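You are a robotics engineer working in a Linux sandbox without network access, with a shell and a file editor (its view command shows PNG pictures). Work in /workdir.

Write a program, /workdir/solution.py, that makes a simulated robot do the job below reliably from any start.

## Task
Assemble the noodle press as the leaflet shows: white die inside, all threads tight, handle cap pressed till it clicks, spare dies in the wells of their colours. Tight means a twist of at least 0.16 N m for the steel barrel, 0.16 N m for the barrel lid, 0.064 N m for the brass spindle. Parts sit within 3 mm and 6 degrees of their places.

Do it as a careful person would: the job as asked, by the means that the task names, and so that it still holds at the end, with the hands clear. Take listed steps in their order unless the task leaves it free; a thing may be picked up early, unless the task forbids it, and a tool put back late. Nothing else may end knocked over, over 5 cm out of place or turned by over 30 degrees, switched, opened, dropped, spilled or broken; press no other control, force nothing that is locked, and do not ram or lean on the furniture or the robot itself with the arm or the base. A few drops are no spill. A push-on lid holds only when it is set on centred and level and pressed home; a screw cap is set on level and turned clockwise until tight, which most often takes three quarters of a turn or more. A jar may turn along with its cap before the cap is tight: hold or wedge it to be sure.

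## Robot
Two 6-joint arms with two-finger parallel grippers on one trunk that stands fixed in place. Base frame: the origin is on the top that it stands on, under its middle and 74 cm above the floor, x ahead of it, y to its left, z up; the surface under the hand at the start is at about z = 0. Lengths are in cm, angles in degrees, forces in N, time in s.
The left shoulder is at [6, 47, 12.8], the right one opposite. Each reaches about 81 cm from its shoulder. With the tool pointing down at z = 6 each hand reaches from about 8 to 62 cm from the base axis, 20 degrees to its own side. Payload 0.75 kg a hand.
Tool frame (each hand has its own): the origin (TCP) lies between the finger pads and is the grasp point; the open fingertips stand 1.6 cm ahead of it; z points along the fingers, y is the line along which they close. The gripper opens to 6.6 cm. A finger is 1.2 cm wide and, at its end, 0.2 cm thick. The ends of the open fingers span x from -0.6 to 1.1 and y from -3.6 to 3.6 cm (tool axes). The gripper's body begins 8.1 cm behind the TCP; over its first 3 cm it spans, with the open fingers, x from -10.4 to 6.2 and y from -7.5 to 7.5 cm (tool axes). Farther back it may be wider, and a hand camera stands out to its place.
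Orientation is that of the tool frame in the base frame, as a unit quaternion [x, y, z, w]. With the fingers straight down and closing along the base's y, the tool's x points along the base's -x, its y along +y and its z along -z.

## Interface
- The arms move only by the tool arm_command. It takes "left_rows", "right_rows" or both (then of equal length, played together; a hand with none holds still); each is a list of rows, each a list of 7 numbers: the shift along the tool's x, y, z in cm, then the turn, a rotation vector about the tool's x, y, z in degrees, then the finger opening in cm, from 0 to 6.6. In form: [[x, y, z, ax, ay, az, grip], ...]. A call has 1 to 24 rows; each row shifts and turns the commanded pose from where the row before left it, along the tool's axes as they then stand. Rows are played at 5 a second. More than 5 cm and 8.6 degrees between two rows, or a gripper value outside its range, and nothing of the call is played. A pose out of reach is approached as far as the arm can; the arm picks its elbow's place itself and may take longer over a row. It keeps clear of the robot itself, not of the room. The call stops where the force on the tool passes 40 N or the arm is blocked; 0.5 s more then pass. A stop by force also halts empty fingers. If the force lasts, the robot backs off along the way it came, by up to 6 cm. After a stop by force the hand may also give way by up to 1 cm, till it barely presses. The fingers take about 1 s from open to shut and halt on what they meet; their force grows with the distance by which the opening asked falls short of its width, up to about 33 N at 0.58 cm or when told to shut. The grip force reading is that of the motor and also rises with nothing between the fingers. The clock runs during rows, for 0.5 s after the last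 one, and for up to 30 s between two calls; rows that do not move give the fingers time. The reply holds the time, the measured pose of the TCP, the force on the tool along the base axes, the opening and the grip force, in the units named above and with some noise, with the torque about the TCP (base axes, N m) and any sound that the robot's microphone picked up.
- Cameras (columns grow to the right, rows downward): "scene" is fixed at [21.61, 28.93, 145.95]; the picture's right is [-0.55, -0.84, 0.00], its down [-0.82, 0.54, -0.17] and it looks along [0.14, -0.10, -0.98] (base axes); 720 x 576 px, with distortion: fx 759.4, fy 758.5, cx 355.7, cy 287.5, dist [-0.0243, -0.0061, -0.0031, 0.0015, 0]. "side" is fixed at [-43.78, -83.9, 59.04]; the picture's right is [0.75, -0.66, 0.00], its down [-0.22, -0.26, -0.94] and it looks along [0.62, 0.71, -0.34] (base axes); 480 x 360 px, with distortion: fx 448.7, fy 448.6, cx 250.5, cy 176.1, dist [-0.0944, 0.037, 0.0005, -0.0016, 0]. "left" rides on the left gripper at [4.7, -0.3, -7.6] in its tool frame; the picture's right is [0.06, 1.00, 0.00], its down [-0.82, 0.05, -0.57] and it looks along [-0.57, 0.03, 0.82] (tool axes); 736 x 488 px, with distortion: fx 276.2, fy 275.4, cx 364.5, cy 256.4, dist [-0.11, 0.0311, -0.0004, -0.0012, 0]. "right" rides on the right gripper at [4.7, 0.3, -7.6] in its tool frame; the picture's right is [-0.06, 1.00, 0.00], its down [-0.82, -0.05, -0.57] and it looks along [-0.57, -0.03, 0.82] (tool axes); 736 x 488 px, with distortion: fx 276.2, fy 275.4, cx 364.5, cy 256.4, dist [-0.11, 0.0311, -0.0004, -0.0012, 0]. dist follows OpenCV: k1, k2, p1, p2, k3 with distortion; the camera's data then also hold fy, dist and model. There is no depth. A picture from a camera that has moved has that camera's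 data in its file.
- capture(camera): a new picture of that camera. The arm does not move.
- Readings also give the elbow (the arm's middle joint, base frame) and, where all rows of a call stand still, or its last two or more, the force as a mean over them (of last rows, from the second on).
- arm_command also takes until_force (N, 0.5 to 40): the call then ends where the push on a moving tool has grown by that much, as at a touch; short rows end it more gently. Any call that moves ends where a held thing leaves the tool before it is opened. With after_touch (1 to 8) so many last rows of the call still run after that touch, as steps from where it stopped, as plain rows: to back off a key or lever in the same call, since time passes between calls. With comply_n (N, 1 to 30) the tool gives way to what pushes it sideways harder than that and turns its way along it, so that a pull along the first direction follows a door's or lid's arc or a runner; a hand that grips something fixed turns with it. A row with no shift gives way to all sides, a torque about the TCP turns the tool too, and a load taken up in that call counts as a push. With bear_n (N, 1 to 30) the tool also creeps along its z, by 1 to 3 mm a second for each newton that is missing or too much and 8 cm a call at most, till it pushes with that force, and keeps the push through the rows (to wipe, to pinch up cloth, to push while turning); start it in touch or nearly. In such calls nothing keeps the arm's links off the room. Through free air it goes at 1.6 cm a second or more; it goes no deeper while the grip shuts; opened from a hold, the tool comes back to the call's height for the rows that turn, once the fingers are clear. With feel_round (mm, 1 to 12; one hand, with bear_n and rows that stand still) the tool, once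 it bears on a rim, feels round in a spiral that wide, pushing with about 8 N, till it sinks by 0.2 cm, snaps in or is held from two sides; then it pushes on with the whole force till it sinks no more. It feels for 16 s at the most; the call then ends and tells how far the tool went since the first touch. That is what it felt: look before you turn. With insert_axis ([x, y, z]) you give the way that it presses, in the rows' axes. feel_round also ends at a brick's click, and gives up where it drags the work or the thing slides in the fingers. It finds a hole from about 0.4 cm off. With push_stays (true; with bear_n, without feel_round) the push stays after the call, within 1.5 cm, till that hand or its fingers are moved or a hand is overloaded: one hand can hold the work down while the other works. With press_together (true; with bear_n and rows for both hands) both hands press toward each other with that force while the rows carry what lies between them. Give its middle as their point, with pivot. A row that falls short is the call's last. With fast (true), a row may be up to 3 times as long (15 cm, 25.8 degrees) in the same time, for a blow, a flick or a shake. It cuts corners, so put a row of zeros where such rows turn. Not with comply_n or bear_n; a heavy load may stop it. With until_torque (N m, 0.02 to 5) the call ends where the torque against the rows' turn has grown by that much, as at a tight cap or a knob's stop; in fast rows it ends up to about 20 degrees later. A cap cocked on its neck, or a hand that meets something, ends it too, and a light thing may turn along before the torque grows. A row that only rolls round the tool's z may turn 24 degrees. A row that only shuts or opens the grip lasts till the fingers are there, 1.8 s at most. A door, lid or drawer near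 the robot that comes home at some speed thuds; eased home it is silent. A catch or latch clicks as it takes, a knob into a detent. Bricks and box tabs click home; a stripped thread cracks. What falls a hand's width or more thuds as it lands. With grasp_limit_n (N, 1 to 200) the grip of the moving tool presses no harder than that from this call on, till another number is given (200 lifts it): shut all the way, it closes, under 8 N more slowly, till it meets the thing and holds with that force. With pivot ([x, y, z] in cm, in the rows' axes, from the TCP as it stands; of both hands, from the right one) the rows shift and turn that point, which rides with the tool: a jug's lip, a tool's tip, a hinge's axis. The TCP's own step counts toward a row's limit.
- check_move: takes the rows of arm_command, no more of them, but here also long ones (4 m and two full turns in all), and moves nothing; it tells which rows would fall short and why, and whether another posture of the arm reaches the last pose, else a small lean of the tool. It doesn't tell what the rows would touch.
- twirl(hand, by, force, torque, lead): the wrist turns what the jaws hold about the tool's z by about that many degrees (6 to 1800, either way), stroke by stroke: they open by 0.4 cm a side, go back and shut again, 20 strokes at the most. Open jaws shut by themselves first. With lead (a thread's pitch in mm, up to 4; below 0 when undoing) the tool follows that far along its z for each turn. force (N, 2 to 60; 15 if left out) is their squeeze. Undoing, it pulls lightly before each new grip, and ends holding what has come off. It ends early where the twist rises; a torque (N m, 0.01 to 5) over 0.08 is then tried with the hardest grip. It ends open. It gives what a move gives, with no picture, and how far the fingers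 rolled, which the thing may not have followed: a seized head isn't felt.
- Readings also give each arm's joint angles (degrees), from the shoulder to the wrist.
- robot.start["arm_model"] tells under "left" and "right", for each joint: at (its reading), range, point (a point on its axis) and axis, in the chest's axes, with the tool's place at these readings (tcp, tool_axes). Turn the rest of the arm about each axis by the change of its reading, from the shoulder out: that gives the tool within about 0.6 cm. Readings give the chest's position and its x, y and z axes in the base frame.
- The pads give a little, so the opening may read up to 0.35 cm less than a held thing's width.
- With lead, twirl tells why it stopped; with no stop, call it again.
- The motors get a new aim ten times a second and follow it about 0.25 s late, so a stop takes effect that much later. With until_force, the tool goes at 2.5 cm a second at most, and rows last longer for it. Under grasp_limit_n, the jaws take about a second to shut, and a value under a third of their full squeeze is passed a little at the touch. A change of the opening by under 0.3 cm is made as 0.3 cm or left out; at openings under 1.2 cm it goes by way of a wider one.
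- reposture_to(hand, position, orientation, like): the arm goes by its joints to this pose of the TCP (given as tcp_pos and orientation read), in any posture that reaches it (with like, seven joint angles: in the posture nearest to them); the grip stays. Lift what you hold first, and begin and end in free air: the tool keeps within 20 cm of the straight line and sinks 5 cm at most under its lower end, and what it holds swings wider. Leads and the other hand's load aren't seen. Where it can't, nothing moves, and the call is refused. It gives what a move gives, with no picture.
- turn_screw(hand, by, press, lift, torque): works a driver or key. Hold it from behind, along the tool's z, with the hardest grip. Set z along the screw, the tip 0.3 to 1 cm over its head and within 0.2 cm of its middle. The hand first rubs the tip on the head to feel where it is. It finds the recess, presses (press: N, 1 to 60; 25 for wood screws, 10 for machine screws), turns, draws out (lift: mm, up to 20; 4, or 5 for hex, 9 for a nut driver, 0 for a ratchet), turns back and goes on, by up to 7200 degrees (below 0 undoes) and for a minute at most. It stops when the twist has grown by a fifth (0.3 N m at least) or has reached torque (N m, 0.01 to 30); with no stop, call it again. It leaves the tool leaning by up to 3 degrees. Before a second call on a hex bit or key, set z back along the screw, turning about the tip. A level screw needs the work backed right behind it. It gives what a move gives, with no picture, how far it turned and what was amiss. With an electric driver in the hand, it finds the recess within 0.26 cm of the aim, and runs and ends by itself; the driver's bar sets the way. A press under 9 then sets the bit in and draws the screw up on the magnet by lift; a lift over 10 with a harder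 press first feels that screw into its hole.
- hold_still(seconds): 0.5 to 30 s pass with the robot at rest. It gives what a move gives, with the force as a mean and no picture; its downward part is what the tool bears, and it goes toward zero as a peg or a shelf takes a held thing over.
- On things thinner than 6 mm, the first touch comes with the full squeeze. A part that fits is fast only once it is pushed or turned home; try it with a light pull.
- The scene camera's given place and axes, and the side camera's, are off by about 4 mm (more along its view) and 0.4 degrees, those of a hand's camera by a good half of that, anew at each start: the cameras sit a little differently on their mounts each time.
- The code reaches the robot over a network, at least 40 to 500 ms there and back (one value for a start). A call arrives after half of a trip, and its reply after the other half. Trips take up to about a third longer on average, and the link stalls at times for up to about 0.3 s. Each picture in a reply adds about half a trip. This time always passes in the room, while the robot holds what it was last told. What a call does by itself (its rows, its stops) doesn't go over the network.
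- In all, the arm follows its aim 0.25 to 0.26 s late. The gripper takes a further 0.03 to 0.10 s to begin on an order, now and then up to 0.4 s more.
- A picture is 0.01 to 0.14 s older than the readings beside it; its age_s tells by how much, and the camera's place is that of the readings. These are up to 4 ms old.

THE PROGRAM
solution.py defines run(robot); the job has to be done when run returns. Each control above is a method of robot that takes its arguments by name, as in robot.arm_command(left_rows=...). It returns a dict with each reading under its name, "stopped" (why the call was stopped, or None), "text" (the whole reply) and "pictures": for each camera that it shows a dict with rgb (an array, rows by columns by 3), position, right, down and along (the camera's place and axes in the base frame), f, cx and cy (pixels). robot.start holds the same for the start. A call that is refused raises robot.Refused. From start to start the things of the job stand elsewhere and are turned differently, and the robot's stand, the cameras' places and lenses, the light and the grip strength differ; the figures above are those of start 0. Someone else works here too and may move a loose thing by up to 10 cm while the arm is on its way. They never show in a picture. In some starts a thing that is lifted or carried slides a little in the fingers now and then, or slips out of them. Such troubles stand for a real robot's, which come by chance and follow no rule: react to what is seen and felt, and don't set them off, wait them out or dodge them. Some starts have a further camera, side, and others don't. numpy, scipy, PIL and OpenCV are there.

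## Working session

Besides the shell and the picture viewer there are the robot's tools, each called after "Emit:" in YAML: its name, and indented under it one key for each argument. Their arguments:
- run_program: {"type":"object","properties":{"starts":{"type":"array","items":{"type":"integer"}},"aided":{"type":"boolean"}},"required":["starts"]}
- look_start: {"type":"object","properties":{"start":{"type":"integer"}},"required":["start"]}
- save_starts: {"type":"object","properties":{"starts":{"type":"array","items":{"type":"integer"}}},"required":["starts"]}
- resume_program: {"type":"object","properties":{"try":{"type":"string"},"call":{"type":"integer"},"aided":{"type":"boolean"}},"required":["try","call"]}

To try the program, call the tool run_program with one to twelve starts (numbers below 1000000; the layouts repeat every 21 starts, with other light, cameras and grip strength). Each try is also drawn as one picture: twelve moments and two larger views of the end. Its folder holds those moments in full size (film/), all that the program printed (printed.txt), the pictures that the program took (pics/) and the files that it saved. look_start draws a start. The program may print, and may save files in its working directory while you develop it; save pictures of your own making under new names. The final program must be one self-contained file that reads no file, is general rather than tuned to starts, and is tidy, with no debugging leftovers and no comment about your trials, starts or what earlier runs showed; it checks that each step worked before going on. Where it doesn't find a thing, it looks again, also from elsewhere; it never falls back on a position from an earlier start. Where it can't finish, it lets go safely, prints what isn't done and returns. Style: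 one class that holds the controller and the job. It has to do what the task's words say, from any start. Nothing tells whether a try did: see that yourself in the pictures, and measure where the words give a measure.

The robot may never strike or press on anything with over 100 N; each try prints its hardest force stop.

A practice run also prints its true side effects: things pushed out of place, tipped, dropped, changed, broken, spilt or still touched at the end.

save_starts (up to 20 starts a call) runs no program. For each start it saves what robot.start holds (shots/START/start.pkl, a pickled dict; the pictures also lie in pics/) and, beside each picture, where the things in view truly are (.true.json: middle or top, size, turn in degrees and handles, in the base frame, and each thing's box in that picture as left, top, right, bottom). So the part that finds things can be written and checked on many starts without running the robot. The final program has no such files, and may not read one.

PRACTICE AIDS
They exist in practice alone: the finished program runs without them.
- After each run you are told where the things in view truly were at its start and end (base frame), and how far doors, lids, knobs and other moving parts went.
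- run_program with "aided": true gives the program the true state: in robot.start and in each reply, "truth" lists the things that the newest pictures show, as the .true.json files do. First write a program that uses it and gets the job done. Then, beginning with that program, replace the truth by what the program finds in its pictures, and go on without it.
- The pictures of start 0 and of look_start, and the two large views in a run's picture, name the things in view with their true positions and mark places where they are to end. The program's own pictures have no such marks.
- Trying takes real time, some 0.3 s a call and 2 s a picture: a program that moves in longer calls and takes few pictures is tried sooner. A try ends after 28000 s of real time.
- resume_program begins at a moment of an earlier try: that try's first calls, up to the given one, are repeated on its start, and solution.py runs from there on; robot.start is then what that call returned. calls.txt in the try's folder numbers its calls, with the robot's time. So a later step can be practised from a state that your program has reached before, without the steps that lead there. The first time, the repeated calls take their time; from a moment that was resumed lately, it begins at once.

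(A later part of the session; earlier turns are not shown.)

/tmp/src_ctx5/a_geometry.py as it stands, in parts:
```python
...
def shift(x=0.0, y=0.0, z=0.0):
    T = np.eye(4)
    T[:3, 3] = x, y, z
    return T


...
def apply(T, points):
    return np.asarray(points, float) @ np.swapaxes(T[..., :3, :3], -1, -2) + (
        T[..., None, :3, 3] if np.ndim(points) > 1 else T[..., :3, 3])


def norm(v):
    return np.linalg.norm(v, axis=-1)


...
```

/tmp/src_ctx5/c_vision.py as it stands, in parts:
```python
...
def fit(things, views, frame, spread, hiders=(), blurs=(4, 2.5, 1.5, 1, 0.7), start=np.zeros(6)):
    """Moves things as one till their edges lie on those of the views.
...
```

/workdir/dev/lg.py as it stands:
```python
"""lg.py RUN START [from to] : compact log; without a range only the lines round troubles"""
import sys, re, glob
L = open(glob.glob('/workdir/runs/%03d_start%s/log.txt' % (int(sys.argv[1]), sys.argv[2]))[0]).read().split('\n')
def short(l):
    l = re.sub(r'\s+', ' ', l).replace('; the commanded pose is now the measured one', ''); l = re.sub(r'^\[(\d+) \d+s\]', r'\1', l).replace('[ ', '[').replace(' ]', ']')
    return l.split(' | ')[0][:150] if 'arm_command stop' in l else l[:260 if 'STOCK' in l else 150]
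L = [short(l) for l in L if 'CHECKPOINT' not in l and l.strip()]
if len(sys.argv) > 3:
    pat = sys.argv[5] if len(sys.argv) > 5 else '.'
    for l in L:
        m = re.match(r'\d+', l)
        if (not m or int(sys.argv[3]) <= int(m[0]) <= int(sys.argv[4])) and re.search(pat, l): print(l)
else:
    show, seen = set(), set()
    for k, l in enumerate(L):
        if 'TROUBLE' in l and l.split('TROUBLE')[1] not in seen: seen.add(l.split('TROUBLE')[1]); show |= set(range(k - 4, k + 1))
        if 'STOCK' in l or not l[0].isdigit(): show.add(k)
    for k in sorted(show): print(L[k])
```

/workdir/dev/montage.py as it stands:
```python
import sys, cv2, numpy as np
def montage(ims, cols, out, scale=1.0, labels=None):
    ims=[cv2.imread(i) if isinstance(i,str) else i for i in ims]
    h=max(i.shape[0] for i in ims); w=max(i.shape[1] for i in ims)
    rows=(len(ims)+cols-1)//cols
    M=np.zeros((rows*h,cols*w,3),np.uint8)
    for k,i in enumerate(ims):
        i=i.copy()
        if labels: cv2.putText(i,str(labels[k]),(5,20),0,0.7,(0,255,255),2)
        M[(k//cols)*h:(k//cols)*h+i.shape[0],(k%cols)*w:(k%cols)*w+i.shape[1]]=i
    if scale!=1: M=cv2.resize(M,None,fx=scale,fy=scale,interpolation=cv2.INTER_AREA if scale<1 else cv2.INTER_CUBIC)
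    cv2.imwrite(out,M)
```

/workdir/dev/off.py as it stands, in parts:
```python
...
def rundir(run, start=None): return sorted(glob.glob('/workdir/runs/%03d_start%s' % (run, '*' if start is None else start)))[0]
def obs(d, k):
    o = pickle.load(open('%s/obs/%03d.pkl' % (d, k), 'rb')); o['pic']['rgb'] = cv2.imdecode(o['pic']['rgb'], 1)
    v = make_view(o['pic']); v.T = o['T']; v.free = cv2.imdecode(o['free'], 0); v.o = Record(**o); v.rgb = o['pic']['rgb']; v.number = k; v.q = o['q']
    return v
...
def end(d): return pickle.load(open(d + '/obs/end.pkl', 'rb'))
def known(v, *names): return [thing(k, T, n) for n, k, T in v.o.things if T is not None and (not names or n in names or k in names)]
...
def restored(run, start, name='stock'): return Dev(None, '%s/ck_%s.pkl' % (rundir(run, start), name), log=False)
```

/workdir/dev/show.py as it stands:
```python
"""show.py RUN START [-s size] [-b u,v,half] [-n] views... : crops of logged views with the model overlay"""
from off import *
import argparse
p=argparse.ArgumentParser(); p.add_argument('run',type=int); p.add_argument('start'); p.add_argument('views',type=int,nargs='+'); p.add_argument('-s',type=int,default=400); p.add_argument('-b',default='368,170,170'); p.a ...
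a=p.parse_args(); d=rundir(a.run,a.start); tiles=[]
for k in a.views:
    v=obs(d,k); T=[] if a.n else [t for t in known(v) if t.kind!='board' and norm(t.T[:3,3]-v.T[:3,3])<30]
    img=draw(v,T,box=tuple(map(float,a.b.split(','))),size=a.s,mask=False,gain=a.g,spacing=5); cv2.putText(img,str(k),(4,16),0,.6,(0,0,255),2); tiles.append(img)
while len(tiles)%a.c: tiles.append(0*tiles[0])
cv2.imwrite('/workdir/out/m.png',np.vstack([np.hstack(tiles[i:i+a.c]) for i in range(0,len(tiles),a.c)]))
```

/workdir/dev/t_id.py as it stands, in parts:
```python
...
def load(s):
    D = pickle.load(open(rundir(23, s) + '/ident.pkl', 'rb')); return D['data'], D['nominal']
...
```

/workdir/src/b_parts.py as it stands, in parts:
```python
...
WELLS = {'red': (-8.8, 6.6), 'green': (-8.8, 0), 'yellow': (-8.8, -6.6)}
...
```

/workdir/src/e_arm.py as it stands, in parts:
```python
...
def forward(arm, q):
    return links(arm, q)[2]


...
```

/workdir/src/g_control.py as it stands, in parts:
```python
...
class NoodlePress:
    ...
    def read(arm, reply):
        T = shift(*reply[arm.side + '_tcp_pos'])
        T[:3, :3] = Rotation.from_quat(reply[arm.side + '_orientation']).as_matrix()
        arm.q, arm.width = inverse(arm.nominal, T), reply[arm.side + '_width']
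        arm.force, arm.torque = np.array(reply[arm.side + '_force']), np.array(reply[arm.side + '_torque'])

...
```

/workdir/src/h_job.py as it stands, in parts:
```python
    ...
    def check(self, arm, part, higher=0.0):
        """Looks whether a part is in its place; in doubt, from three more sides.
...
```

View /workdir/out/m.png

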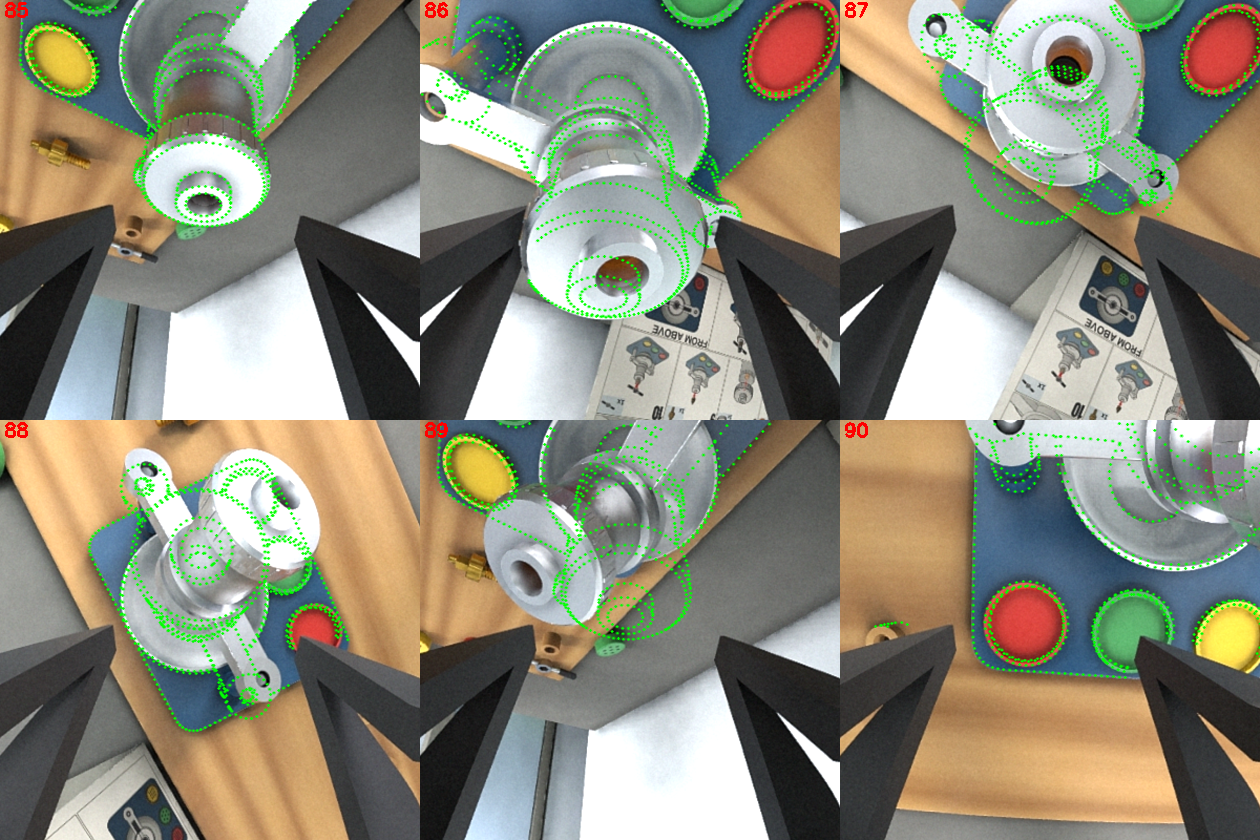

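```bash
cd /workdir && ls runs/025_start7 | head -50 | tr '\n' ' '; ls runs/025_start7/film; python3 - <<'E'
exec(open("/workdir/dev/off.py").read())
D=rundir(25,7); e=end(D); d=restored(25,7,'508')
arm=d.left
for m in e['moves']:
    if 508<m['call']<=538 and m['side']=='left':
        T=forward(arm,m['q']+arm.offset); G=forward(arm,m['goal']+arm.offset)
        print(m['call'], T[:3,3], (T-G)[:3,3], 'q',m['q'].round(1), 'F',m['force'])
E
```

```text
calls.txt ck_110.pkl ck_136.pkl ck_163.pkl ck_172.pkl ck_186.pkl ck_211.pkl ck_238.pkl ck_313.pkl ck_315.pkl ck_357.pkl ck_391.pkl ck_394.pkl ck_406.pkl ck_476.pkl ck_478.pkl ck_488.pkl ck_490.pkl ck_500.pkl ck_508.pkl ck_536.pkl ck_544.pkl ck_82.pkl film film.png log.txt obs pics printed.txt solution.py 00_0s.png
01_30s.png
02_84s.png
03_122s.png
04_188s.png
05_334s.png
06_468s.png
07_719s.png
08_841s.png
09_987s.png
10_1215s.png
11_1414s.png
509 [40.98  3.76 21.19] [-0.13  0.16  0.09] q [-52.8  51.7  20.4   6.5 100.4 -64.8] F [ 0.2 -0.5  1.8]
510 [41.32  3.76 18.9 ] [-0.21  0.17  0.28] q [-52.4  63.    3.1   6.6 111.8 -62.8] F [-1.7  1.4  0.1]
511 [41.21  3.91 19.12] [-0.25  0.24  0.29] q [-52.4  64.3   0.    6.8 113.8 -62.9] F [-1.3  1.   0.2]
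512 [41.35  3.72 17.74] [-0.17  0.12 -0.88] q [-52.4  65.7   0.    6.6 113.6 -62.9] F [ 0.1  0.  -1. ]
513 [41.5   3.76 17.12] [-0.03  0.17 -1.5 ] q [-52.2  66.3   0.    6.5 113.5 -62.6] F [ 0.9 -0.7 -1.1]
514 [41.66  3.65 17.22] [ 0.13  0.06 -1.4 ] q [-52.2  64.6   3.3   6.6 111.3 -62.6] F [ 1.3 -1.9 -0.9]
515 [41.41  3.83 19.25] [-0.12  0.24  0.63] q [-52.3  62.5   3.3   6.6 111.6 -63.3] F [-1.3  2.   0.4]
516 [41.39  3.72 18.07] [-0.14  0.13 -0.55] q [-52.3  63.3   4.1   6.6 111.3 -62.9] F [ 0.9 -1.1 -0.3]
517 [41.66  3.81 16.22] [-0.16  0.18 -0.44] q [-52.   58.1  17.9   6.1 102.6 -64.2] F [-1.3  0.9 -0.6]
518 [41.68  3.84 16.53] [-0.14  0.21 -0.13] q [-52.   58.1  17.4   6.2 102.9 -64.1] F [-2.4  2.7 -1.4]
521 [41.63  3.99 16.53] [-0.25  0.05  0.29] q [-48.4  50.1  32.2  -4.   91.3  23.2] F [-2.8  2.1 -0.2]
522 [41.96  3.86 16.4 ] [-0.16  0.04  0.21] q [-46.4  59.4  15.1  -9.4 104.1  78.3] F [ 2.7 -2.9  5.2]
523 [41.89  3.93 16.44] [-0.07  0.07  0.04] q [-46.4  58.6  16.7  -9.4 103.3  78.4] F [ 1.6 -2.1  3.6]
525 [42.    4.83 20.45] [-0.12  0.23 -0.43] q [-45.6  52.   21.3  -9.5 100.5  79.7] F [-0.9  0.9 -1.4]
527 [40.48  3.22 20.51] [-0.02  0.17 -0.32] q [-56.6  53.8  19.   15.4 101.7 -82.3] F [-0.3  0.5  0.3]
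528 [41.07  3.53 18.1 ] [-0.05  0.14 -0.28] q [-55.7  64.    4.   15.8 111.5 -78.1] F [ 0.2 -1.5 -0.2]
529 [41.13  3.34 16.55] [-0.06  0.06 -1.54] q [-55.7  64.7   5.6  15.5 110.5 -78.4] F [-0.2 -0.3 -1.1]
530 [41.09  3.54 17.12] [-0.04  0.15 -1.25] q [-55.7  63.3   7.3  15.6 109.9 -78.6] F [ 2.6 -3.5  1.6]
531 [41.09  3.6  17.97] [-0.04  0.2  -0.4 ] q [-55.7  66.1   0.   15.9 113.7 -77.3] F [ 0.1 -0.5  0.3]
532 [41.15  3.5  17.33] [ 0.02  0.11 -1.04] q [-55.6  63.3   6.9  15.4 109.9 -78.5] F [ 2.6 -2.9  0.4]
533 [41.17  3.57 16.66] [ 0.05  0.18 -1.72] q [-55.6  64.3   6.3  15.7 110.5 -78.3] F [ 2.8 -4.   0.4]
534 [41.    3.67 17.6 ] [-0.12  0.27 -0.78] q [-55.7  61.2  10.4  15.5 108.4 -78.8] F [-2.3  1.7 -1.6]
535 [41.43  3.77 15.78] [-0.26  0.24 -0.74] q [-55.2  59.4  17.4  14.9 103.6 -80. ] F [ 3.2 -4.5  1.1]
536 [41.44  3.86 15.27] [-0.25  0.33 -1.26] q [-55.2  59.3  18.7  14.9 103.  -80.2] F [ 3.1 -4.7  1.4]
537 [40.57  3.61 16.19] [-0.13  0.15 -1.95] q [-56.2  57.1  21.   15.3 102.2 -81.2] F [-0.4  0.  -5.4]
```

```bash
cd /workdir && python3 dev/lg.py 25 5 0 9999 'grip|TROUBLE|MOUNT|RECOVER|tight|sits|stop|take|load|over|seated| in ' | awk '/MOUNT piston/{f=1} f' | cut -c1-110 | head -120
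```

```text
336 MOUNT piston
339 take piston left lean 9.30 0.62 140 [0.05 -0.06 0.01 0.09 0.95 -0.]
342 grip piston -0.15 [-0.08 0.07 -0.02 -0.17 0.21 0.21]
346 load 0.69 122 [-0.16 0.05 -0.01 0.25 -0.07 0.14] 7 1.25
353 over [0.15 -0.08 3.39 0.14 0.08 -0.08] lean 9.72
366 in 0.28
367 load 0.55 112 [-0.17 0.02 0.21 -0.7 -7.1 0.14] 7 1.25
367 seated [0.62 0.09 0.13 0.75 -7.27 -0.02]
370 load 0.69 122 [0.13 -0.02 -0.2 0.56 7.34 -0.22] 7 1.25
377 over [0.2 -0.05 3.83 -0. -0.53 0.09] lean 9.97
391 in 0.05
392 load 0.51 115 [-0.05 0.03 0.04 -2.27 -14.03 -0.26] 91 1.25
392 seated [0.89 0.07 0.1 2.04 -14.32 0.61]
395 load 0.67 122 [0.05 -0.02 -0.07 1.93 13.94 -0.79] 7 1.25
396 over [0.04 0.04 3.89 -0.01 -0.29 -0.13] lean 9.89
409 in -0.09
410 load 0.54 108 [-0.24 0.02 0.33 -0.92 -9.13 0.09] 7 1.25
410 seated [0.95 0.14 -0.35 0.69 -9.13 0.09]
413 load 0.67 122 [0.17 -0.02 -0.33 0.93 9.46 -0.37] 7 1.25
419 over [0. -0.03 3.49 0.13 0.33 -0.19] lean 10.22
431 in -0.19
432 load 0.53 94 [-0.12 0.02 0.15 -0.66 -21.25 -0.21] 91 1.25
432 seated [1.19 -0.04 -0.18 0.07 -21.21 0.41]
435 load 0.71 121 [0.08 -0.01 -0.23 0.83 20.61 -0.32] 91 1.25
441 over [-0.01 0.05 3.41 0.15 -0.12 -0.02] lean 9.58
454 in 0.20
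455 load 0.50 112 [-0.18 0.01 0.2 -1.07 -8.04 0.12] 7 1.25
455 seated [0.54 0.04 0. 0.75 -8.2 -0.1]
458 load 0.69 122 [0.13 -0.02 -0.2 0.89 8.1 -0.35] 7 1.25
462 over [-0.03 0. 3.87 -0.13 0.13 0.07] lean 9.65
475 in -0.20
476 load 0.51 100 [-0.15 0.02 0.2 0.53 -18.73 0.22] 91 1.25
476 seated [1.28 -0.12 -0.27 -1.08 -18.52 -0.2]
477 TROUBLE the piston does not go into its place
477 RECOVER
481 load 0.72 122 [0.11 -0.03 -0.3 -0.5 18.1 0.15] 7 1.25
484 over [0.01 -0. 0.48 0.2 -0.14 -0.21] lean 9.21
501 MOUNT piston
503 take piston left lean 10.14 0.72 140 [-0.01 0.03 -0.04 0.18 -0.14 0.01]
506 grip piston -0.15 [-0.04 -0.02 -0.09 0.06 0.17 -0.06]
509 load 0.71 124 [-0.02 0.05 -0.05 0.19 0.15 0.12] 7 1.25
514 over [0.06 0.01 3.85 0.2 -0.46 -0.03] lean 9.99
528 in 0.10
529 load 0.49 113 [-0.16 0.02 0.19 0.3 -7.17 0.04] 7 1.25
529 seated [0.58 0.1 -0.09 0.01 -7.2 -0.29]
532 load 0.69 126 [0.15 -0.01 -0.23 -0.33 6.98 0.1] 7 1.25
538 over [0.05 0.03 3.8 0.15 -0.29 -0.03] lean 9.80
551 in 0.10
552 load 0.55 113 [-0.18 0.01 0.22 0.11 -7.16 0.05] 7 1.25
552 seated [0.66 0.12 -0.12 0.2 -7.23 -0.02]
555 load 0.69 126 [0.15 -0.02 -0.24 -0.2 7.24 0.05] 7 1.25
562 over [0. 0.11 3.65 0.02 0.06 0.08] lean 9.88
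579 in 0.01
580 load 0.50 112 [-0.19 0.02 0.24 -0.4 -7.11 0.14] 91 1.25
580 seated [0.57 0.12 -0.22 0.6 -6.96 -0.02]
583 load 0.69 126 [0.16 -0.02 -0.26 0.27 7.06 -0.14] 7 1.25
587 over [0.01 0.03 3.98 0.09 -0.06 -0.16] lean 9.83
601 in -0.08
602 load 0.50 104 [-0.04 0.01 -0.06 1.96 -19.88 0.71] 91 1.25
602 seated [1.1 -0.2 0.07 -1.54 -19.79 -1.02]
605 load 0.71 127 [0.08 0.01 -0.02 -1.47 19.18 0.57] 7 1.25
612 over [-0.1 0.01 3.95 0. 0.11 -0.28] lean 9.15
626 in 0.20
627 load 0.50 110 [-0.25 0.01 0.34 -1.22 -8.62 0.08] 7 1.25
627 seated [0.65 0.13 -0.13 1.57 -8.82 0.17]
630 load 0.68 124 [0.17 -0.03 -0.31 0.68 8.98 -0.29] 7 1.25
636 over [0.07 0.02 3.83 -0.16 -0.34 -0.09] lean 9.51
649 in -0.12
650 load 0.51 105 [-0.05 0.02 -0. 0.47 -18.11 0.2] 91 1.25
650 seated [1.13 0.01 -0.04 0.32 -17.89 -0.25]
651 TROUBLE the piston does not go into its place
651 RECOVER
654 load 0.52 113 [0.27 -0.03 -0.34 -1.07 6.72 -0.18] 7 1.25
661 over [0.07 -0.02 0.63 -0.06 -0.18 -0.01] lean 1.75
679 MOUNT piston
682 take piston left lean 10.11 0.72 140 [-0.02 0.04 -0.01 -0.2 0.07 -0.]
686 grip piston -0.15 [0.03 0.02 0.01 -0.11 -0.08 -0.04]
690 load 0.68 125 [0.03 0.05 -0.09 -0.23 -0.23 0.25] 7 1.25
692 over [-0.02 0.03 3.47 0.29 0.19 -0.1] lean 9.85
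708 in 0.02
709 load 0.57 103 [-0.04 -0.01 -0.04 0.14 -14.36 -0.01] 91 1.25
709 seated [0.9 0.04 0.1 0.09 -14.51 -0.02]
712 load 0.68 123 [0.06 0.02 0.02 -0.03 14.18 0.06] 7 1.25
719 over [0.11 0.07 3.73 0.16 -0.25 -0.09] lean 9.67
732 in 0.26
733 load 0.50 106 [-0.22 0.02 0.24 -0.39 -8.07 0.11] 7 1.25
733 seated [0.65 0.09 0. 0.56 -8.16 0.24]
736 load 0.70 125 [0.17 -0.01 -0.23 0.45 8.43 -0.2] 7 1.25
743 over [0.09 -0.06 3.71 0.11 -0.24 -0.03] lean 10.04
757 in -0.33
758 load 0.53 100 [-0.11 0.01 0.03 -0.01 -19.67 0.02] 91 1.25
758 seated [1.16 0.11 -0.29 0.11 -19.46 0.04]
761 load 0.51 119 [-0.04 0. 0.16 -1.4 17.03 0.34] 7 1.25
761 TROUBLE the piston has slid in the fingers
761 RECOVER
764 load 0.74 123 [0.15 -0.01 -0.28 1.29 2.21 -0.52] 7 1.25
765 over [-0.03 -0.03 0.36 0.14 0.01 0.17] lean 9.50
782 MOUNT piston
784 take piston left lean 19.90 0.71 138 [0.05 0.03 -0.03 -0.28 0.5 -0.01]
789 grip piston -0.15 [-0.04 -0.07 -0.06 0.15 -0.15 -0.02]
792 load 0.69 135 [-0.16 0.06 -0.06 -0.12 -0.19 0.33] 7 1.25
793 over [0. 0.02 3.73 0.09 0.23 0.21] lean 19.96
806 in 0.08
807 load 0.32 135 [-0.04 -0.02 0.05 0.25 -0.59 -0.22] 91 1.25
810 load 0.68 135 [-0. -0. 0. 0.1 -0.06 -0.08] 7 1.25
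811 over [-0.02 -0. 3.84 -0.03 0.17 0.23] lean 19.90
824 in -0.17
825 load 0.32 134 [-0.05 0.01 0.05 -0.67 -1.39 0.54] 91 1.25
828 load 0.70 135 [-0. 0. 0. 0.08 -0.05 -0.06] 7 1.25
835 over [-0.06 0.07 3.86 0.06 0.05 0.03] lean 19.85
848 in -0.11
849 load 0.32 135 [-0.02 0.01 0.03 -0.27 0.08 0.23] 91 1.25
852 load 0.67 135 [-0. 0. 0. 0.06 0.02 -0.05] 7 1.25
854 over [0.04 0.01 3.57 0.09 0.11 0.03] lean 19.87
866 in -0.08
867 load 0.32 135 [-0.03 0.01 0.03 -0.48 -0.3 0.41] 91 1.25
870 load 0.68 135 [0. -0. -0.01 0.01 -0.37 -0.01] 7 1.25
871 over [-0.03 -0.03 3.77 -0.04 0.06 -0.02] lean 19.50
884 in 0.14
885 load 0.33 133 [-0.03 0.01 0.03 -0.32 -0.73 0.26] 91 1.25
```

```bash
cd /workdir && python3 dev/lg.py 25 5 0 9999 'grip|TROUBLE|MOUNT|RECOVER|tight|sits|stop|take|stroke|find|askew|seated' | awk '/MOUNT lid/{f=1} f' | cut -c1-110 | head -70
```

```text
958 MOUNT lid
961 take lid right lean 0.16 0.75 265 [0.03 0.06 0.01 0.71 0.17 0.01]
964 grip lid -0.02 [0.08 0.1 -0.11 -0.24 0.35 0.08]
981 take lid left lean 15.00 0.72 255 [0.04 0.08 -0.05 0.07 -0.25 0.]
984 grip lid -0.01 [0.11 -0.1 -0.01 0.01 0.47 0.18]
992 seated [0.06 0.12 -0. -0.15 0.02 0.26]
992 stroke 60 lean 14.81 [-49.71 43.7 43.29 -0.28 78.83 13.13]
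1007 grip lid -0.02 [-0.02 0.19 -0.18 -0.41 0.29 0.33]
1007 stroke 160 lean 23.71 [-59.33 59.8 16.72 26.57 102.59 -80.91]
1025 grip lid -0.02 [0.18 0.08 0.37 -0.48 0.17 0.4]
1025 stroke 160 lean 23.84 [-59.33 59.62 18.52 26.57 101.18 -81.49]
1036 grip lid -0.06 [-0.16 0.04 -0.19 0.1 0.1 0.18]
1036 stroke 160 lean 23.90 [-59.26 59.32 18.08 26.62 101.23 -81.34]
1037 arm_command stopped in row 12 (left hand): the torque grew by the amount asked
1053 grip lid -0.04 [-0.08 0.03 -0.07 0.04 0.1 -0.09]
1053 stroke 160 lean 23.90 [-59.29 59.2 18.86 26.58 100.7 -81.91]
1054 arm_command stopped in row 3 (left hand): the torque grew by the amount asked
1074 grip lid 0.01 [0.07 0.09 -0.07 -0.46 0.14 0.17]
1074 stroke 130 lean 7.88 [-53.46 60.08 14.39 9.96 103.27 -63.77]
1075 arm_command stopped in row 5 (left hand): the torque grew by the amount asked
1089 tight 734.59
1090 sits lid 0.73 290 [-0.01 0.02 0. -0.25 0.3 0.]
1090 MOUNT spindle
1093 take spindle right lean 20.65 0.18 130 [0.41 0.82 0.01 -0.11 0.15 -5.16]
1093 TROUBLE the spindle is not where it was
1093 RECOVER
1105 find spindle 5 0.50 (array([45.61, -29.53, 2.55]), np.float64(90.31265627574975))
1105 MOUNT spindle
1107 take spindle right lean 20.31 0.57 133 [0.01 0.04 -0.12 0.3 -0.32 0.29]
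1115 grip spindle -0.09 [-0.09 -0.06 -0.1 -0.16 -0.23 -0.08]
1137 take spindle left lean 40.00 0.51 147 [-0.12 -0.15 -0.07 0.33 -0.2 -0.18]
1141 grip spindle -0.09 [0.03 0.1 -0.08 -0.12 0.13 -0.38]
1158 seated [0.19 0. 0.04 0.09 -1.66 -0.02]
1158 stroke 10 lean 50.21 [-58.47 24.48 80.66 41.32 35.01 -50.3]
1170 grip spindle -0.07 [-0.01 0.02 -0.27 0.23 0.03 -0.12]
1170 stroke 130 lean 23.97 [-59. 52.07 24.39 25.19 95.92 -67.4]
1171 arm_command stopped in row 3 (left hand): the torque grew by the amount asked
1185 grip spindle -0.09 [-0.04 -0.06 -0.01 -0.03 -0.1 -0.3]
1185 stroke 130 lean 24.10 [-58.97 52.56 24.07 25.4 95.94 -67.59]
1186 arm_command stopped in row 3 (left hand): the torque grew by the amount asked
1207 grip spindle -0.09 [0.09 -0.05 0.06 0.01 -0.1 -0.1]
1207 stroke 130 lean 24.10 [-59.05 52.2 25.06 25.37 95.36 -67.72]
1218 grip spindle -0.11 [0.02 -0.11 0.18 0.06 0.03 0.14]
1218 stroke 130 lean 23.97 [-58.91 52.46 24.83 25.22 95.29 -67.38]
1230 grip spindle -0.07 [0.02 -0.1 0.17 -0.12 -0.11 -0.19]
1230 stroke 140 lean 24.11 [-58.97 52.56 24.77 25.42 95.39 -67.75]
1242 grip spindle -0.07 [0.06 -0.11 0.21 -0.09 0.23 0.16]
1242 stroke 140 lean 23.77 [-58.88 52.57 24.87 25.07 95.34 -67.4]
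1254 grip spindle -0.09 [0.38 0. 0.44 -0.18 0.12 0.24]
1254 stroke 140 lean 23.88 [-59.09 51.63 27.38 25.19 94.02 -68.11]
1266 grip spindle -0.09 [0.2 -0.03 0.33 -0.17 0.11 0.26]
1266 stroke 140 lean 23.89 [-58.98 51.98 26.51 25.19 94.44 -67.79]
1277 grip spindle -0.07 [0.03 -0.05 0.04 -0.01 0.02 -0.12]
1277 stroke 140 lean 23.98 [-58.96 52.07 25.85 25.24 94.78 -67.93]
1289 grip spindle -0.07 [0.16 0.03 0. 0.21 -0.06 0.28]
1289 stroke 130 lean 24.06 [-59.08 51.19 27.62 25.22 93.77 -67.99]
1300 grip spindle -0.09 [-0. 0.01 0.04 0.03 -0.09 -0.03]
1300 stroke 130 lean 24.09 [-58.95 51.65 26.85 25.31 94.17 -68.05]
1311 grip spindle -0.09 [-0.07 0.08 -0.24 -0.01 0.02 -0.12]
1311 stroke 130 lean 23.98 [-58.95 51.63 26.39 25.23 94.68 -67.96]
1323 grip spindle -0.11 [-0.07 0.02 -0.15 0.2 -0.05 -0.31]
1323 stroke 130 lean 24.06 [-58.93 51.49 26.95 25.21 94.07 -68.28]
1324 arm_command stopped in row 4 (left hand): the torque grew by the amount asked
1339 grip spindle -0.07 [0.12 0.05 0.15 -0.16 -0.2 -0.37]
1339 stroke 140 lean 24.20 [-59.06 51.4 27.94 25.47 93.58 -68.81]
1351 grip spindle -0.07 [-0.04 -0.05 0.07 -0.13 0.01 -0.12]
1351 stroke 140 lean 23.99 [-58.91 52.01 26.61 25.26 94.22 -68.15]
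1368 TROUBLE the fingers do not get round the spindle
1368 RECOVER
1370 sits spindle 0.59 155 [0.06 0.03 -0.49 -0.61 -0.21 0.]
```

```bash
cd /workdir && python3 dev/lg.py 25 8 0 9999 'grip|TROUBLE|MOUNT|take|find|relay|direct|STOCK' | grep -E 'spindle|STOCK|relay|TROUBLE' | cut -c1-250 | head -50
```

```text
87 STOCK bowl 0.77; pillar 0.62; pillar 0.58; bridge 0.76; white die 0.86; barrel 0.81; piston 0.75; lid 0.81; spindle 0.43; handle 0.74; cap 0.74; red die 0.85; green die 0.85; yellow die 0.84; holder 0.78; holder 0.63; holder 0.42 MISSING | [0.26 0
87 relay 1.20 left [32. -7.5 1.2]
437 MOUNT spindle
437 direct spindle 2.21
440 take spindle left lean 48.68 0.19 124 [-0.18 0.26 -0.04 -0.77 1.72 -1.68]
440 TROUBLE the spindle is not where it was
454 find spindle 5 0.44 (array([44.91, -16.52, 2.43]), np.float64(4.411120250012409))
454 MOUNT spindle
454 direct spindle 4.34
454 relay 3.10 right [40.53 -16.46 2.48]
456 take spindle right lean 35.75 0.49 117 [0. 0.06 0.04 0.79 -1.01 -0.68]
459 grip spindle -0.04 [0.03 -0.04 -0.06 -0.01 -0.25 0.1]
460 TROUBLE the right arm was stopped in row 8 (right hand): the held thing left the tool
474 find spindle 5 0.46 (array([44.81, -16.47, 2.41]), np.float64(8.910216511887658))
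474 MOUNT spindle
474 direct spindle 3.89
474 relay 3.08 right [40.53 -16.46 2.48]
476 take spindle right lean 31.46 0.52 117 [-0.03 0.02 0.1 -0.52 0.46 0.65]
481 grip spindle -0.04 [-0.01 -0.05 -0.05 0. -0.1 -0.35]
482 TROUBLE the right arm was stopped in row 7 (right hand): the held thing left the tool
496 find spindle 5 0.46 (array([44.72, -16.59, 2.4]), np.float64(4.2568810203148715))
496 MOUNT spindle
496 direct spindle 3.93
496 relay 3.11 right [40.53 -16.46 2.48]
498 take spindle right lean 35.90 0.49 117 [-0.05 0.03 0.09 -0.24 0.73 0.43]
502 grip spindle -0.08 [-0.01 -0.08 -0.03 0.28 -0.01 -0.06]
504 TROUBLE the right arm was stopped in row 4 (right hand): the held thing left the tool
520 find spindle 6 0.44 (array([44.64, -16.74, 2.46]), np.float64(2.682321804157649))
520 MOUNT spindle
520 direct spindle 3.01
524 take spindle left lean 52.34 0.42 126 [0.05 0.03 0.03 1.47 -0.94 0.4]
524 TROUBLE the spindle is not where it was
538 find spindle 5 0.45 (array([44.59, -16.65, 2.41]), np.float64(4.219042162358635))
538 MOUNT spindle
538 direct spindle 4.30
538 relay 3.22 right [40.53 -16.46 2.48]
540 take spindle right lean 35.78 0.48 117 [-0.03 0.05 0.05 0.67 0.02 -0.25]
543 grip spindle -0.08 [-0.08 -0.08 -0.04 -0.04 0. 0.08]
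544 TROUBLE the right arm was stopped in row 8 (right hand): the held thing left the tool
558 find spindle 5 0.44 (array([44.5 , -16.68, 2.44]), np.float64(4.124752400982412))
558 MOUNT spindle
558 direct spindle 4.15
558 relay 3.33 right [40.53 -16.46 2.48]
560 take spindle right lean 36.03 0.48 117 [-0.01 0.04 0.05 0.21 -0.26 -0.19]
563 grip spindle -0.04 [0.06 -0.01 -0.12 0.37 -0.15 -0.54]
564 TROUBLE the right arm was stopped in row 8 (right hand): the held thing left the tool
580 find spindle 6 0.44 (array([44.41, -16.82, 2.44]), np.float64(0.4123477219180656))
580 MOUNT spindle
580 direct spindle 3.35
580 relay 3.27 right [40.53 -16.46 2.48]
```

```bash
cd /workdir && python3 dev/lg.py 25 5 1351 9999 'grip|TROUBLE|MOUNT|RECOVER|tight|sits|stop|take|stroke|find|askew|seated|carrier' | cut -c1-110 | head -40; python3 - <<'E'
exec(open("/workdir/dev/off.py").read())
for s,ck,a,b in ((5,'1090',1352,1369),):
    D=rundir(25,s); e=end(D); d=restored(25,s,ck)
    arm=d.left
    for m in e['moves']:
        if a<m['call']<=b and m['side']=='left':
            T=forward(arm,m['q']+arm.offset); G=forward(arm,m['goal']+arm.offset)
            print(m['call'], T[:3,3], (T-G)[:3,3], 'q2',m['q'][2].round(1), m['goal'][2].round(1))
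E
```

```text
1351 grip spindle -0.07 [-0.04 -0.05 0.07 -0.13 0.01 -0.12]
1351 stroke 140 lean 23.99 [-58.91 52.01 26.61 25.26 94.22 -68.15]
1368 TROUBLE the fingers do not get round the spindle
1368 RECOVER
1370 carrier bridge 0.70 588 [-0. -0. 0. -0.05 0.05 -0.56]
1370 sits spindle 0.59 155 [0.06 0.03 -0.49 -0.61 -0.21 0.]
1377 carrier bridge 0.66 1283 [0.05 -0.02 -0.01 0.03 0.05 -0.08]
1377 sits spindle 0.61 374 [-0. 0.01 -0.46 0.11 -0.13 -0.]
1377 askew spindle 0.61 [0.06 -0.03 -0.01 -0.11 -0.1 0.01]
1377 MOUNT spindle
1379 take spindle left lean 20.08 0.60 118 [0.03 -0.03 0.01 -0.34 -0.64 -0.01]
1385 TROUBLE the fingers do not get round the spindle
1385 RECOVER
1395 find spindle 4 0.42 False
1421 find spindle 11 0.54 (array([32.92, 19.81, 4.11]), np.float64(19.304206477735033))
1421 MOUNT spindle
1424 take spindle left lean 0.70 0.06 115 [-0.15 0.26 -0. -0.06 -0.62 0.3]
1424 TROUBLE the spindle is not where it was
1424 RECOVER
1437 find spindle 5 0.42 False
1452 find spindle 7 0.52 (array([31.21, 18.49, 4.25]), np.float64(11.60341244703178))
1452 MOUNT spindle
1454 take spindle left lean 8.40 0.09 118 [0.39 -0.06 -0.02 -0.55 0.02 -0.31]
1454 TROUBLE the spindle is not where it was
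1454 RECOVER
1466 find spindle 5 0.42 False
1482 find spindle 8 0.60 (array([32.41, 18.92, 4.18]), np.float64(14.249237963622647))
1482 MOUNT spindle
1484 take spindle left lean 5.75 0.05 114 [0.03 -0.04 -0.01 -0.2 -1.19 -0.9]
1484 TROUBLE the spindle is not where it was
1484 RECOVER
1495 find spindle 5 0.42 False
1512 find spindle 8 0.42 False
1564 find spindle 24 0.42 False
1616 find spindle 24 0.42 False
1616 TROUBLE the spindle is not to be found
1616 RECOVER
1617 MOUNT spindle
1627 find spindle 4 0.42 False
1650 find spindle 10 0.42 False
1353 [41.66  3.85 19.3 ] [-0.07  0.02  0.23] q2 52.3 52.1
1354 [41.96  3.8  19.27] [-0.03 -0.03  0.23] q2 15.1 15.7
1355 [41.96  3.8  19.28] [-0.    0.    0.01] q2 15.1 15.1
1357 [43.01  5.43 23.46] [ 0.09 -0.01  0.07] q2 18.8 19.2
1359 [40.39  3.43 23.86] [0.01 0.08 0.24] q2 20.4 20.2
1360 [40.9   3.63 21.98] [-0.16  0.1   0.8 ] q2 3.0 0.1
1361 [41.19  3.46 19.95] [ 0.13 -0.07 -1.23] q2 5.9 0.1
1362 [40.98  3.61 21.07] [-0.08  0.08 -0.1 ] q2 3.3 0.1
1363 [41.18  3.46 18.99] [ 0.08 -0.01 -2.04] q2 5.9 0.1
1364 [40.88  3.66 20.18] [-0.18  0.13 -0.99] q2 10.3 0.1
1365 [41.16  3.72 19.64] [ 0.1   0.19 -1.53] q2 9.5 0.1
1366 [41.11  3.65 18.86] [ 0.05  0.12 -2.31] q2 11.1 0.1
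1367 [41.62  3.61 17.73] [-0.06  0.07 -1.6 ] q2 18.1 15.1
1368 [41.51  3.62 17.72] [-0.16  0.08 -1.61] q2 18.5 15.1
1369 [40.54  3.53 19.52] [-0.15  0.1  -1.07] q2 23.3 21.8
```

```bash
cd /workdir && python3 dev/lg.py 25 4 0 9999 'grip|TROUBLE|MOUNT|RECOVER|sits|stop|take|find|askew|seated|over| in |load' | awk '/MOUNT green/{f=1} f' | cut -c1-110 | head -80
```

```text
809 MOUNT green die
814 take green die left lean 15.63 0.87 109 [-0. 0.01 0.09 0.22 1.1 0.22]
822 grip green die -0.18 [-0.04 -0.05 -0. 0.24 -0.11 -0.17]
825 load 0.83 91 [0.13 -0.06 0.23 -0.01 -2.98 -0.35] 7 3.98
828 over [-0. -0.03 0.66 0. 0.03 0.12] lean 17.87
832 in 0.07
833 load 0.79 97 [0.04 -0. -0.03 -0.29 -4.46 -0.27] 7 3.98
833 seated [0.06 0.16 0.04 0.73 -3.94 0.13]
837 sits green die 0.87 113 [-0.04 -0.12 -0.02 -0.22 0.35 -0.]
837 MOUNT yellow die
841 take yellow die right lean 1.29 0.86 103 [0.04 0.03 0.05 -0.61 -3.22 0.07]
846 grip yellow die -0.18 [-0.08 -0.01 0.06 0.02 -0.24 0.21]
850 load 0.82 106 [-0.02 0.14 0.06 -0.56 -0.95 0.73] 7 4.02
854 over [-0.01 -0.02 0.76 -0.17 0.18 -0.04] lean 0.91
859 in -0.11
860 load 0.85 103 [0.02 0.01 -0.04 0.08 -2.57 0.04] 7 4.02
860 seated [0.02 -0.12 -0.06 0.05 -2.45 -0.2]
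864 sits yellow die 0.88 106 [-0.02 0.15 0.26 3.8 3.69 0.03]
870 sits yellow die 0.82 305 [-0.07 0.16 0.08 5.01 -1.72 -0.03]
870 askew yellow die 0.83 [-0.05 0.25 0.08 5.9 -1.67 0.42]
870 TROUBLE the yellow die does not sit in its place
870 RECOVER
872 sits yellow die 0 0 [0. 0. 0. 0. 0. 0.]
879 sits yellow die 0.79 272 [-0.09 0.18 0.09 3.7 -0.9 0.]
879 askew yellow die 0.80 [-0.11 0.25 0.09 4.88 -1.48 0.12]
879 MOUNT yellow die
881 take yellow die left lean 5.10 0.84 102 [0.04 -0.02 0.1 0.72 0.85 0.52]
885 grip yellow die -0.18 [0.04 0.06 -0.18 0.03 -0.03 0.16]
886 arm_command stopped in row 4 (left hand): the held thing left the tool
886 TROUBLE the left arm was stopped in row 4 (left hand): the held thing left the tool
886 RECOVER
905 find yellow die 7 0.81 (array([32.82, 2.28, 3.49]), np.float64(25.034118134857604))
905 MOUNT yellow die
907 take yellow die right lean 25.03 0.81 76 [-0.07 -0.4 0.03 -3.83 2.92 0.93]
912 grip yellow die -4.20 [-0.36 0.15 -0.5 0.06 -0.6 -0.36]
912 TROUBLE the fingers did not close on the yellow die
912 RECOVER
930 find yellow die 7 0.82 (array([33.02, 2.26, 3.31]), np.float64(2.959955729395241))
930 MOUNT yellow die
934 take yellow die right lean 2.96 0.84 103 [0.04 -0.02 0.13 2.89 2.23 0.6]
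938 grip yellow die -0.18 [-0.03 -0.09 -0.01 0.31 0.04 -0.13]
941 load 0.81 111 [0.21 0.14 0.06 -1.51 -0.84 0.56] 7 4.02
945 over [0.04 -0.02 0.86 0.06 -0.02 0.01] lean 1.75
950 in 0.26
951 load 0.86 111 [0.06 0.01 -0.12 1.56 -4.8 0.44] 7 4.02
951 seated [0.16 -0.35 0.37 -1.87 -4.72 -0.44]
954 load 0.85 109 [0. 0. -0.01 0.3 -0.09 0.08] 7 4.02
958 over [0.02 0.02 0.78 -0.02 0.07 0.07] lean 5.79
962 in 0.25
963 load 0.86 109 [-0. 0. 0. -0.04 -0.2 0.] 7 4.02
963 seated [-0.12 -0.16 0.25 0.17 -0.11 -0.17]
967 sits yellow die 0.84 104 [-0.01 0.12 0.22 2.92 1.26 -0.02]
973 sits yellow die 0.82 310 [-0.02 0.12 0.09 5.94 1.95 -0.01]
973 askew yellow die 0.82 [-0.04 0.23 0.09 6.65 1.96 -0.54]
973 TROUBLE the yellow die does not sit in its place
973 RECOVER
975 sits yellow die 0.82 13 [0.01 -0.02 0. 2.83 -0.38 0.]
975 MOUNT yellow die
977 sits yellow die 0.81 13 [0. -0.01 -0. 2.38 -0.13 -0.]
```

```bash
cd /workdir
cat > dev/t_w.py <<'E'
exec(open("/workdir/dev/off.py").read())
import re
for run,s in [(25,2),(25,3),(25,4),(25,6),(25,10),(22,0),(22,1)]:
    D=rundir(run,s)
    for f in sorted(glob.glob(D+'/obs/[0-9][0-9][0-9].pkl')):
        o=pickle.load(open(f,'rb'))
        if not o['held'] or o['held'] not in ('red die','green die','yellow die'): continue
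        v=obs(D,int(f[-7:-4])); K=known(v); foot=K[0]; die=[t for t in K if t.tint==o['held']][0]
        well=apply(foot.T,[*WELLS[o['held'].split()[0]],1.44]); d=die.T[:3,3]-well
        if norm(d[:2])>1.5 or d[2]<0.7: continue
        H=[t for t in K[2:]]
        a=fit([foot],[v],foot.T,[0.25,0.25,0.03,0.1,0.1,1],H)
        b=fit([foot],[v],shift(*well),[0.3,0.3,0.3,1,1,1],H)
        print(s,o['held'][:3],o['side'][0],v.number,'%.2f %d'%(a.score,a.count),apply(a.motion,well)-well,'%.2f'%b.score,b.step)
E
python3 dev/t_w.py
```

```text
2 red r 104 0.69 331 [ 0.07  0.08 -0.  ] 0.69 [ 0.07  0.08 -0.01 -0.2  -0.   -0.43]
2 gre r 108 0.71 408 [0.01 0.04 0.02] 0.71 [ 0.01  0.04  0.03 -0.01  0.13 -0.24]
2 yel r 112 0.74 327 [0.04 0.1  0.  ] 0.74 [ 0.05  0.1   0.01 -0.14 -0.32 -0.26]
3 red l 95 0.71 468 [ 0.04 -0.04 -0.  ] 0.71 [ 0.05 -0.04 -0.01 -0.17 -0.26 -0.13]
3 gre l 99 0.75 307 [ 0.   -0.06  0.03] 0.75 [ 0.   -0.05  0.04 -0.04  0.2   0.06]
3 yel l 103 0.77 368 [ 0.03  0.07 -0.01] 0.77 [ 0.03  0.07 -0.02  0.03 -0.04 -0.07]
4 red r 99 0.74 325 [ 0.08 -0.05 -0.02] 0.74 [ 0.08 -0.05 -0.04 -0.25  0.13 -0.49]
4 gre l 103 0.78 391 [-0.01 -0.03  0.01] 0.78 [-0.01 -0.03  0.01 -0.1   0.02 -0.37]
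4 yel r 107 0.79 259 [ 0.02 -0.01  0.  ] 0.79 [ 0.02 -0.01 -0.   -0.07 -0.37 -0.04]
4 yel r 134 0.80 327 [-0. -0.  0.] 0.81 [-0.   -0.    0.01 -0.03  0.02 -0.61]
4 yel r 136 0.81 280 [ 0.01  0.01 -0.01] 0.81 [ 0.01  0.02  0.01 -0.16 -0.27  0.08]
6 red l 93 0.83 234 [0.13 0.03 0.  ] 0.83 [ 0.13  0.03  0.   -0.21  0.14 -0.34]
6 gre r 97 0.77 329 [0.12 0.01 0.03] 0.76 [ 0.12  0.01  0.03 -0.03 -0.01  0.2 ]
6 yel r 103 0.80 420 [-0.02 -0.02 -0.04] 0.80 [-0.02 -0.01 -0.06  0.07 -0.16  0.03]
10 red l 105 0.80 463 [ 0.12 -0.03  0.01] 0.81 [ 0.12 -0.03  0.01 -0.08  0.25  0.08]
10 gre r 112 0.75 407 [-0.02  0.    0.01] 0.75 [-0.02  0.    0.02  0.06  0.09  0.24]
10 yel r 116 0.80 336 [ 0.03 -0.    0.01] 0.80 [ 0.03 -0.    0.03 -0.18  0.11 -0.01]
0 red r 93 0.74 296 [ 0.09 -0.04  0.03] 0.73 [ 0.08 -0.04  0.02 -0.19  0.1  -0.03]
0 gre l 96 0.80 250 [-0.01  0.02 -0.02] 0.79 [-0.01  0.03 -0.04 -0.03 -0.27 -0.02]
0 yel r 99 0.80 415 [0.05 0.04 0.02] 0.80 [ 0.05  0.04  0.01  0.07 -0.21  0.07]
1 red l 132 0.74 210 [ 0.02 -0.01  0.02] 0.75 [ 0.01 -0.01  0.05  0.01  0.23 -0.17]
1 gre r 135 0.76 240 [ 0.08  0.01 -0.01] 0.77 [ 0.08  0.02 -0.03 -0.03 -0.19  0.16]
1 yel r 138 0.81 182 [-0.02  0.04 -0.  ] 0.81 [-0.02  0.04  0.   -0.15 -0.5  -0.12]
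```

```bash
cd /workdir && python3 dev/lg.py 25 4 846 870 | cut -c1-120; python3 dev/show.py 25 4 107 108 109 110 111 112 -s 420 -b 368,190,130
```

```text
846 grip yellow die -0.18 [-0.08 -0.01 0.06 0.02 -0.24 0.21]
850 view 107
850 load 0.82 106 [-0.02 0.14 0.06 -0.56 -0.95 0.73] 7 4.02
850 carrier foot 0.75 432 [0. 0.02 0.03 -0.15 -0.18 0.28]
854 over [-0.01 -0.02 0.76 -0.17 0.18 -0.04] lean 0.91
855 sink 0.46 [-0.07 0.3 0.13 0.53 0.03 -0.05] [0.6 0.2 -0.2]
856 sink 0.16 [-0.11 0.16 0.1 0.18 0.1 -0.17] [0.1 -0.7 -0.1]
857 sink -0.14 [-0.14 0.14 -0.01 0.29 0.12 0.06] [-0.1 -1. -0.8]
858 sink -0.44 [-0.2 0.13 -0.1 0.18 0.1 -0.06] [-1.9 -5.4 -1.]
859 sink -0.70 [-0.21 0.12 -0.11 0.04 0.32 -0.18] [-0.5 -4.2 2.9]
859 in -0.11
860 view 108
860 load 0.85 103 [0.02 0.01 -0.04 0.08 -2.57 0.04] 7 4.02
860 seated [0.02 -0.12 -0.06 0.05 -2.45 -0.2]
864 view 109
864 carrier foot 0.78 599 [0.02 -0. 0.02 -0.19 -0.2 0.01]
864 sits yellow die 0.88 106 [-0.02 0.15 0.26 3.8 3.69 0.03]
866 view 110
868 view 111
870 view 112
870 carrier foot 0.73 2004 [0. -0.01 0.03 -0.1 -0.46 -0.11]
870 sits yellow die 0.82 305 [-0.07 0.16 0.08 5.01 -1.72 -0.03]
870 askew yellow die 0.83 [-0.05 0.25 0.08 5.9 -1.67 0.42]
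870 TROUBLE the yellow die does not sit in its place
870 RECOVER
```

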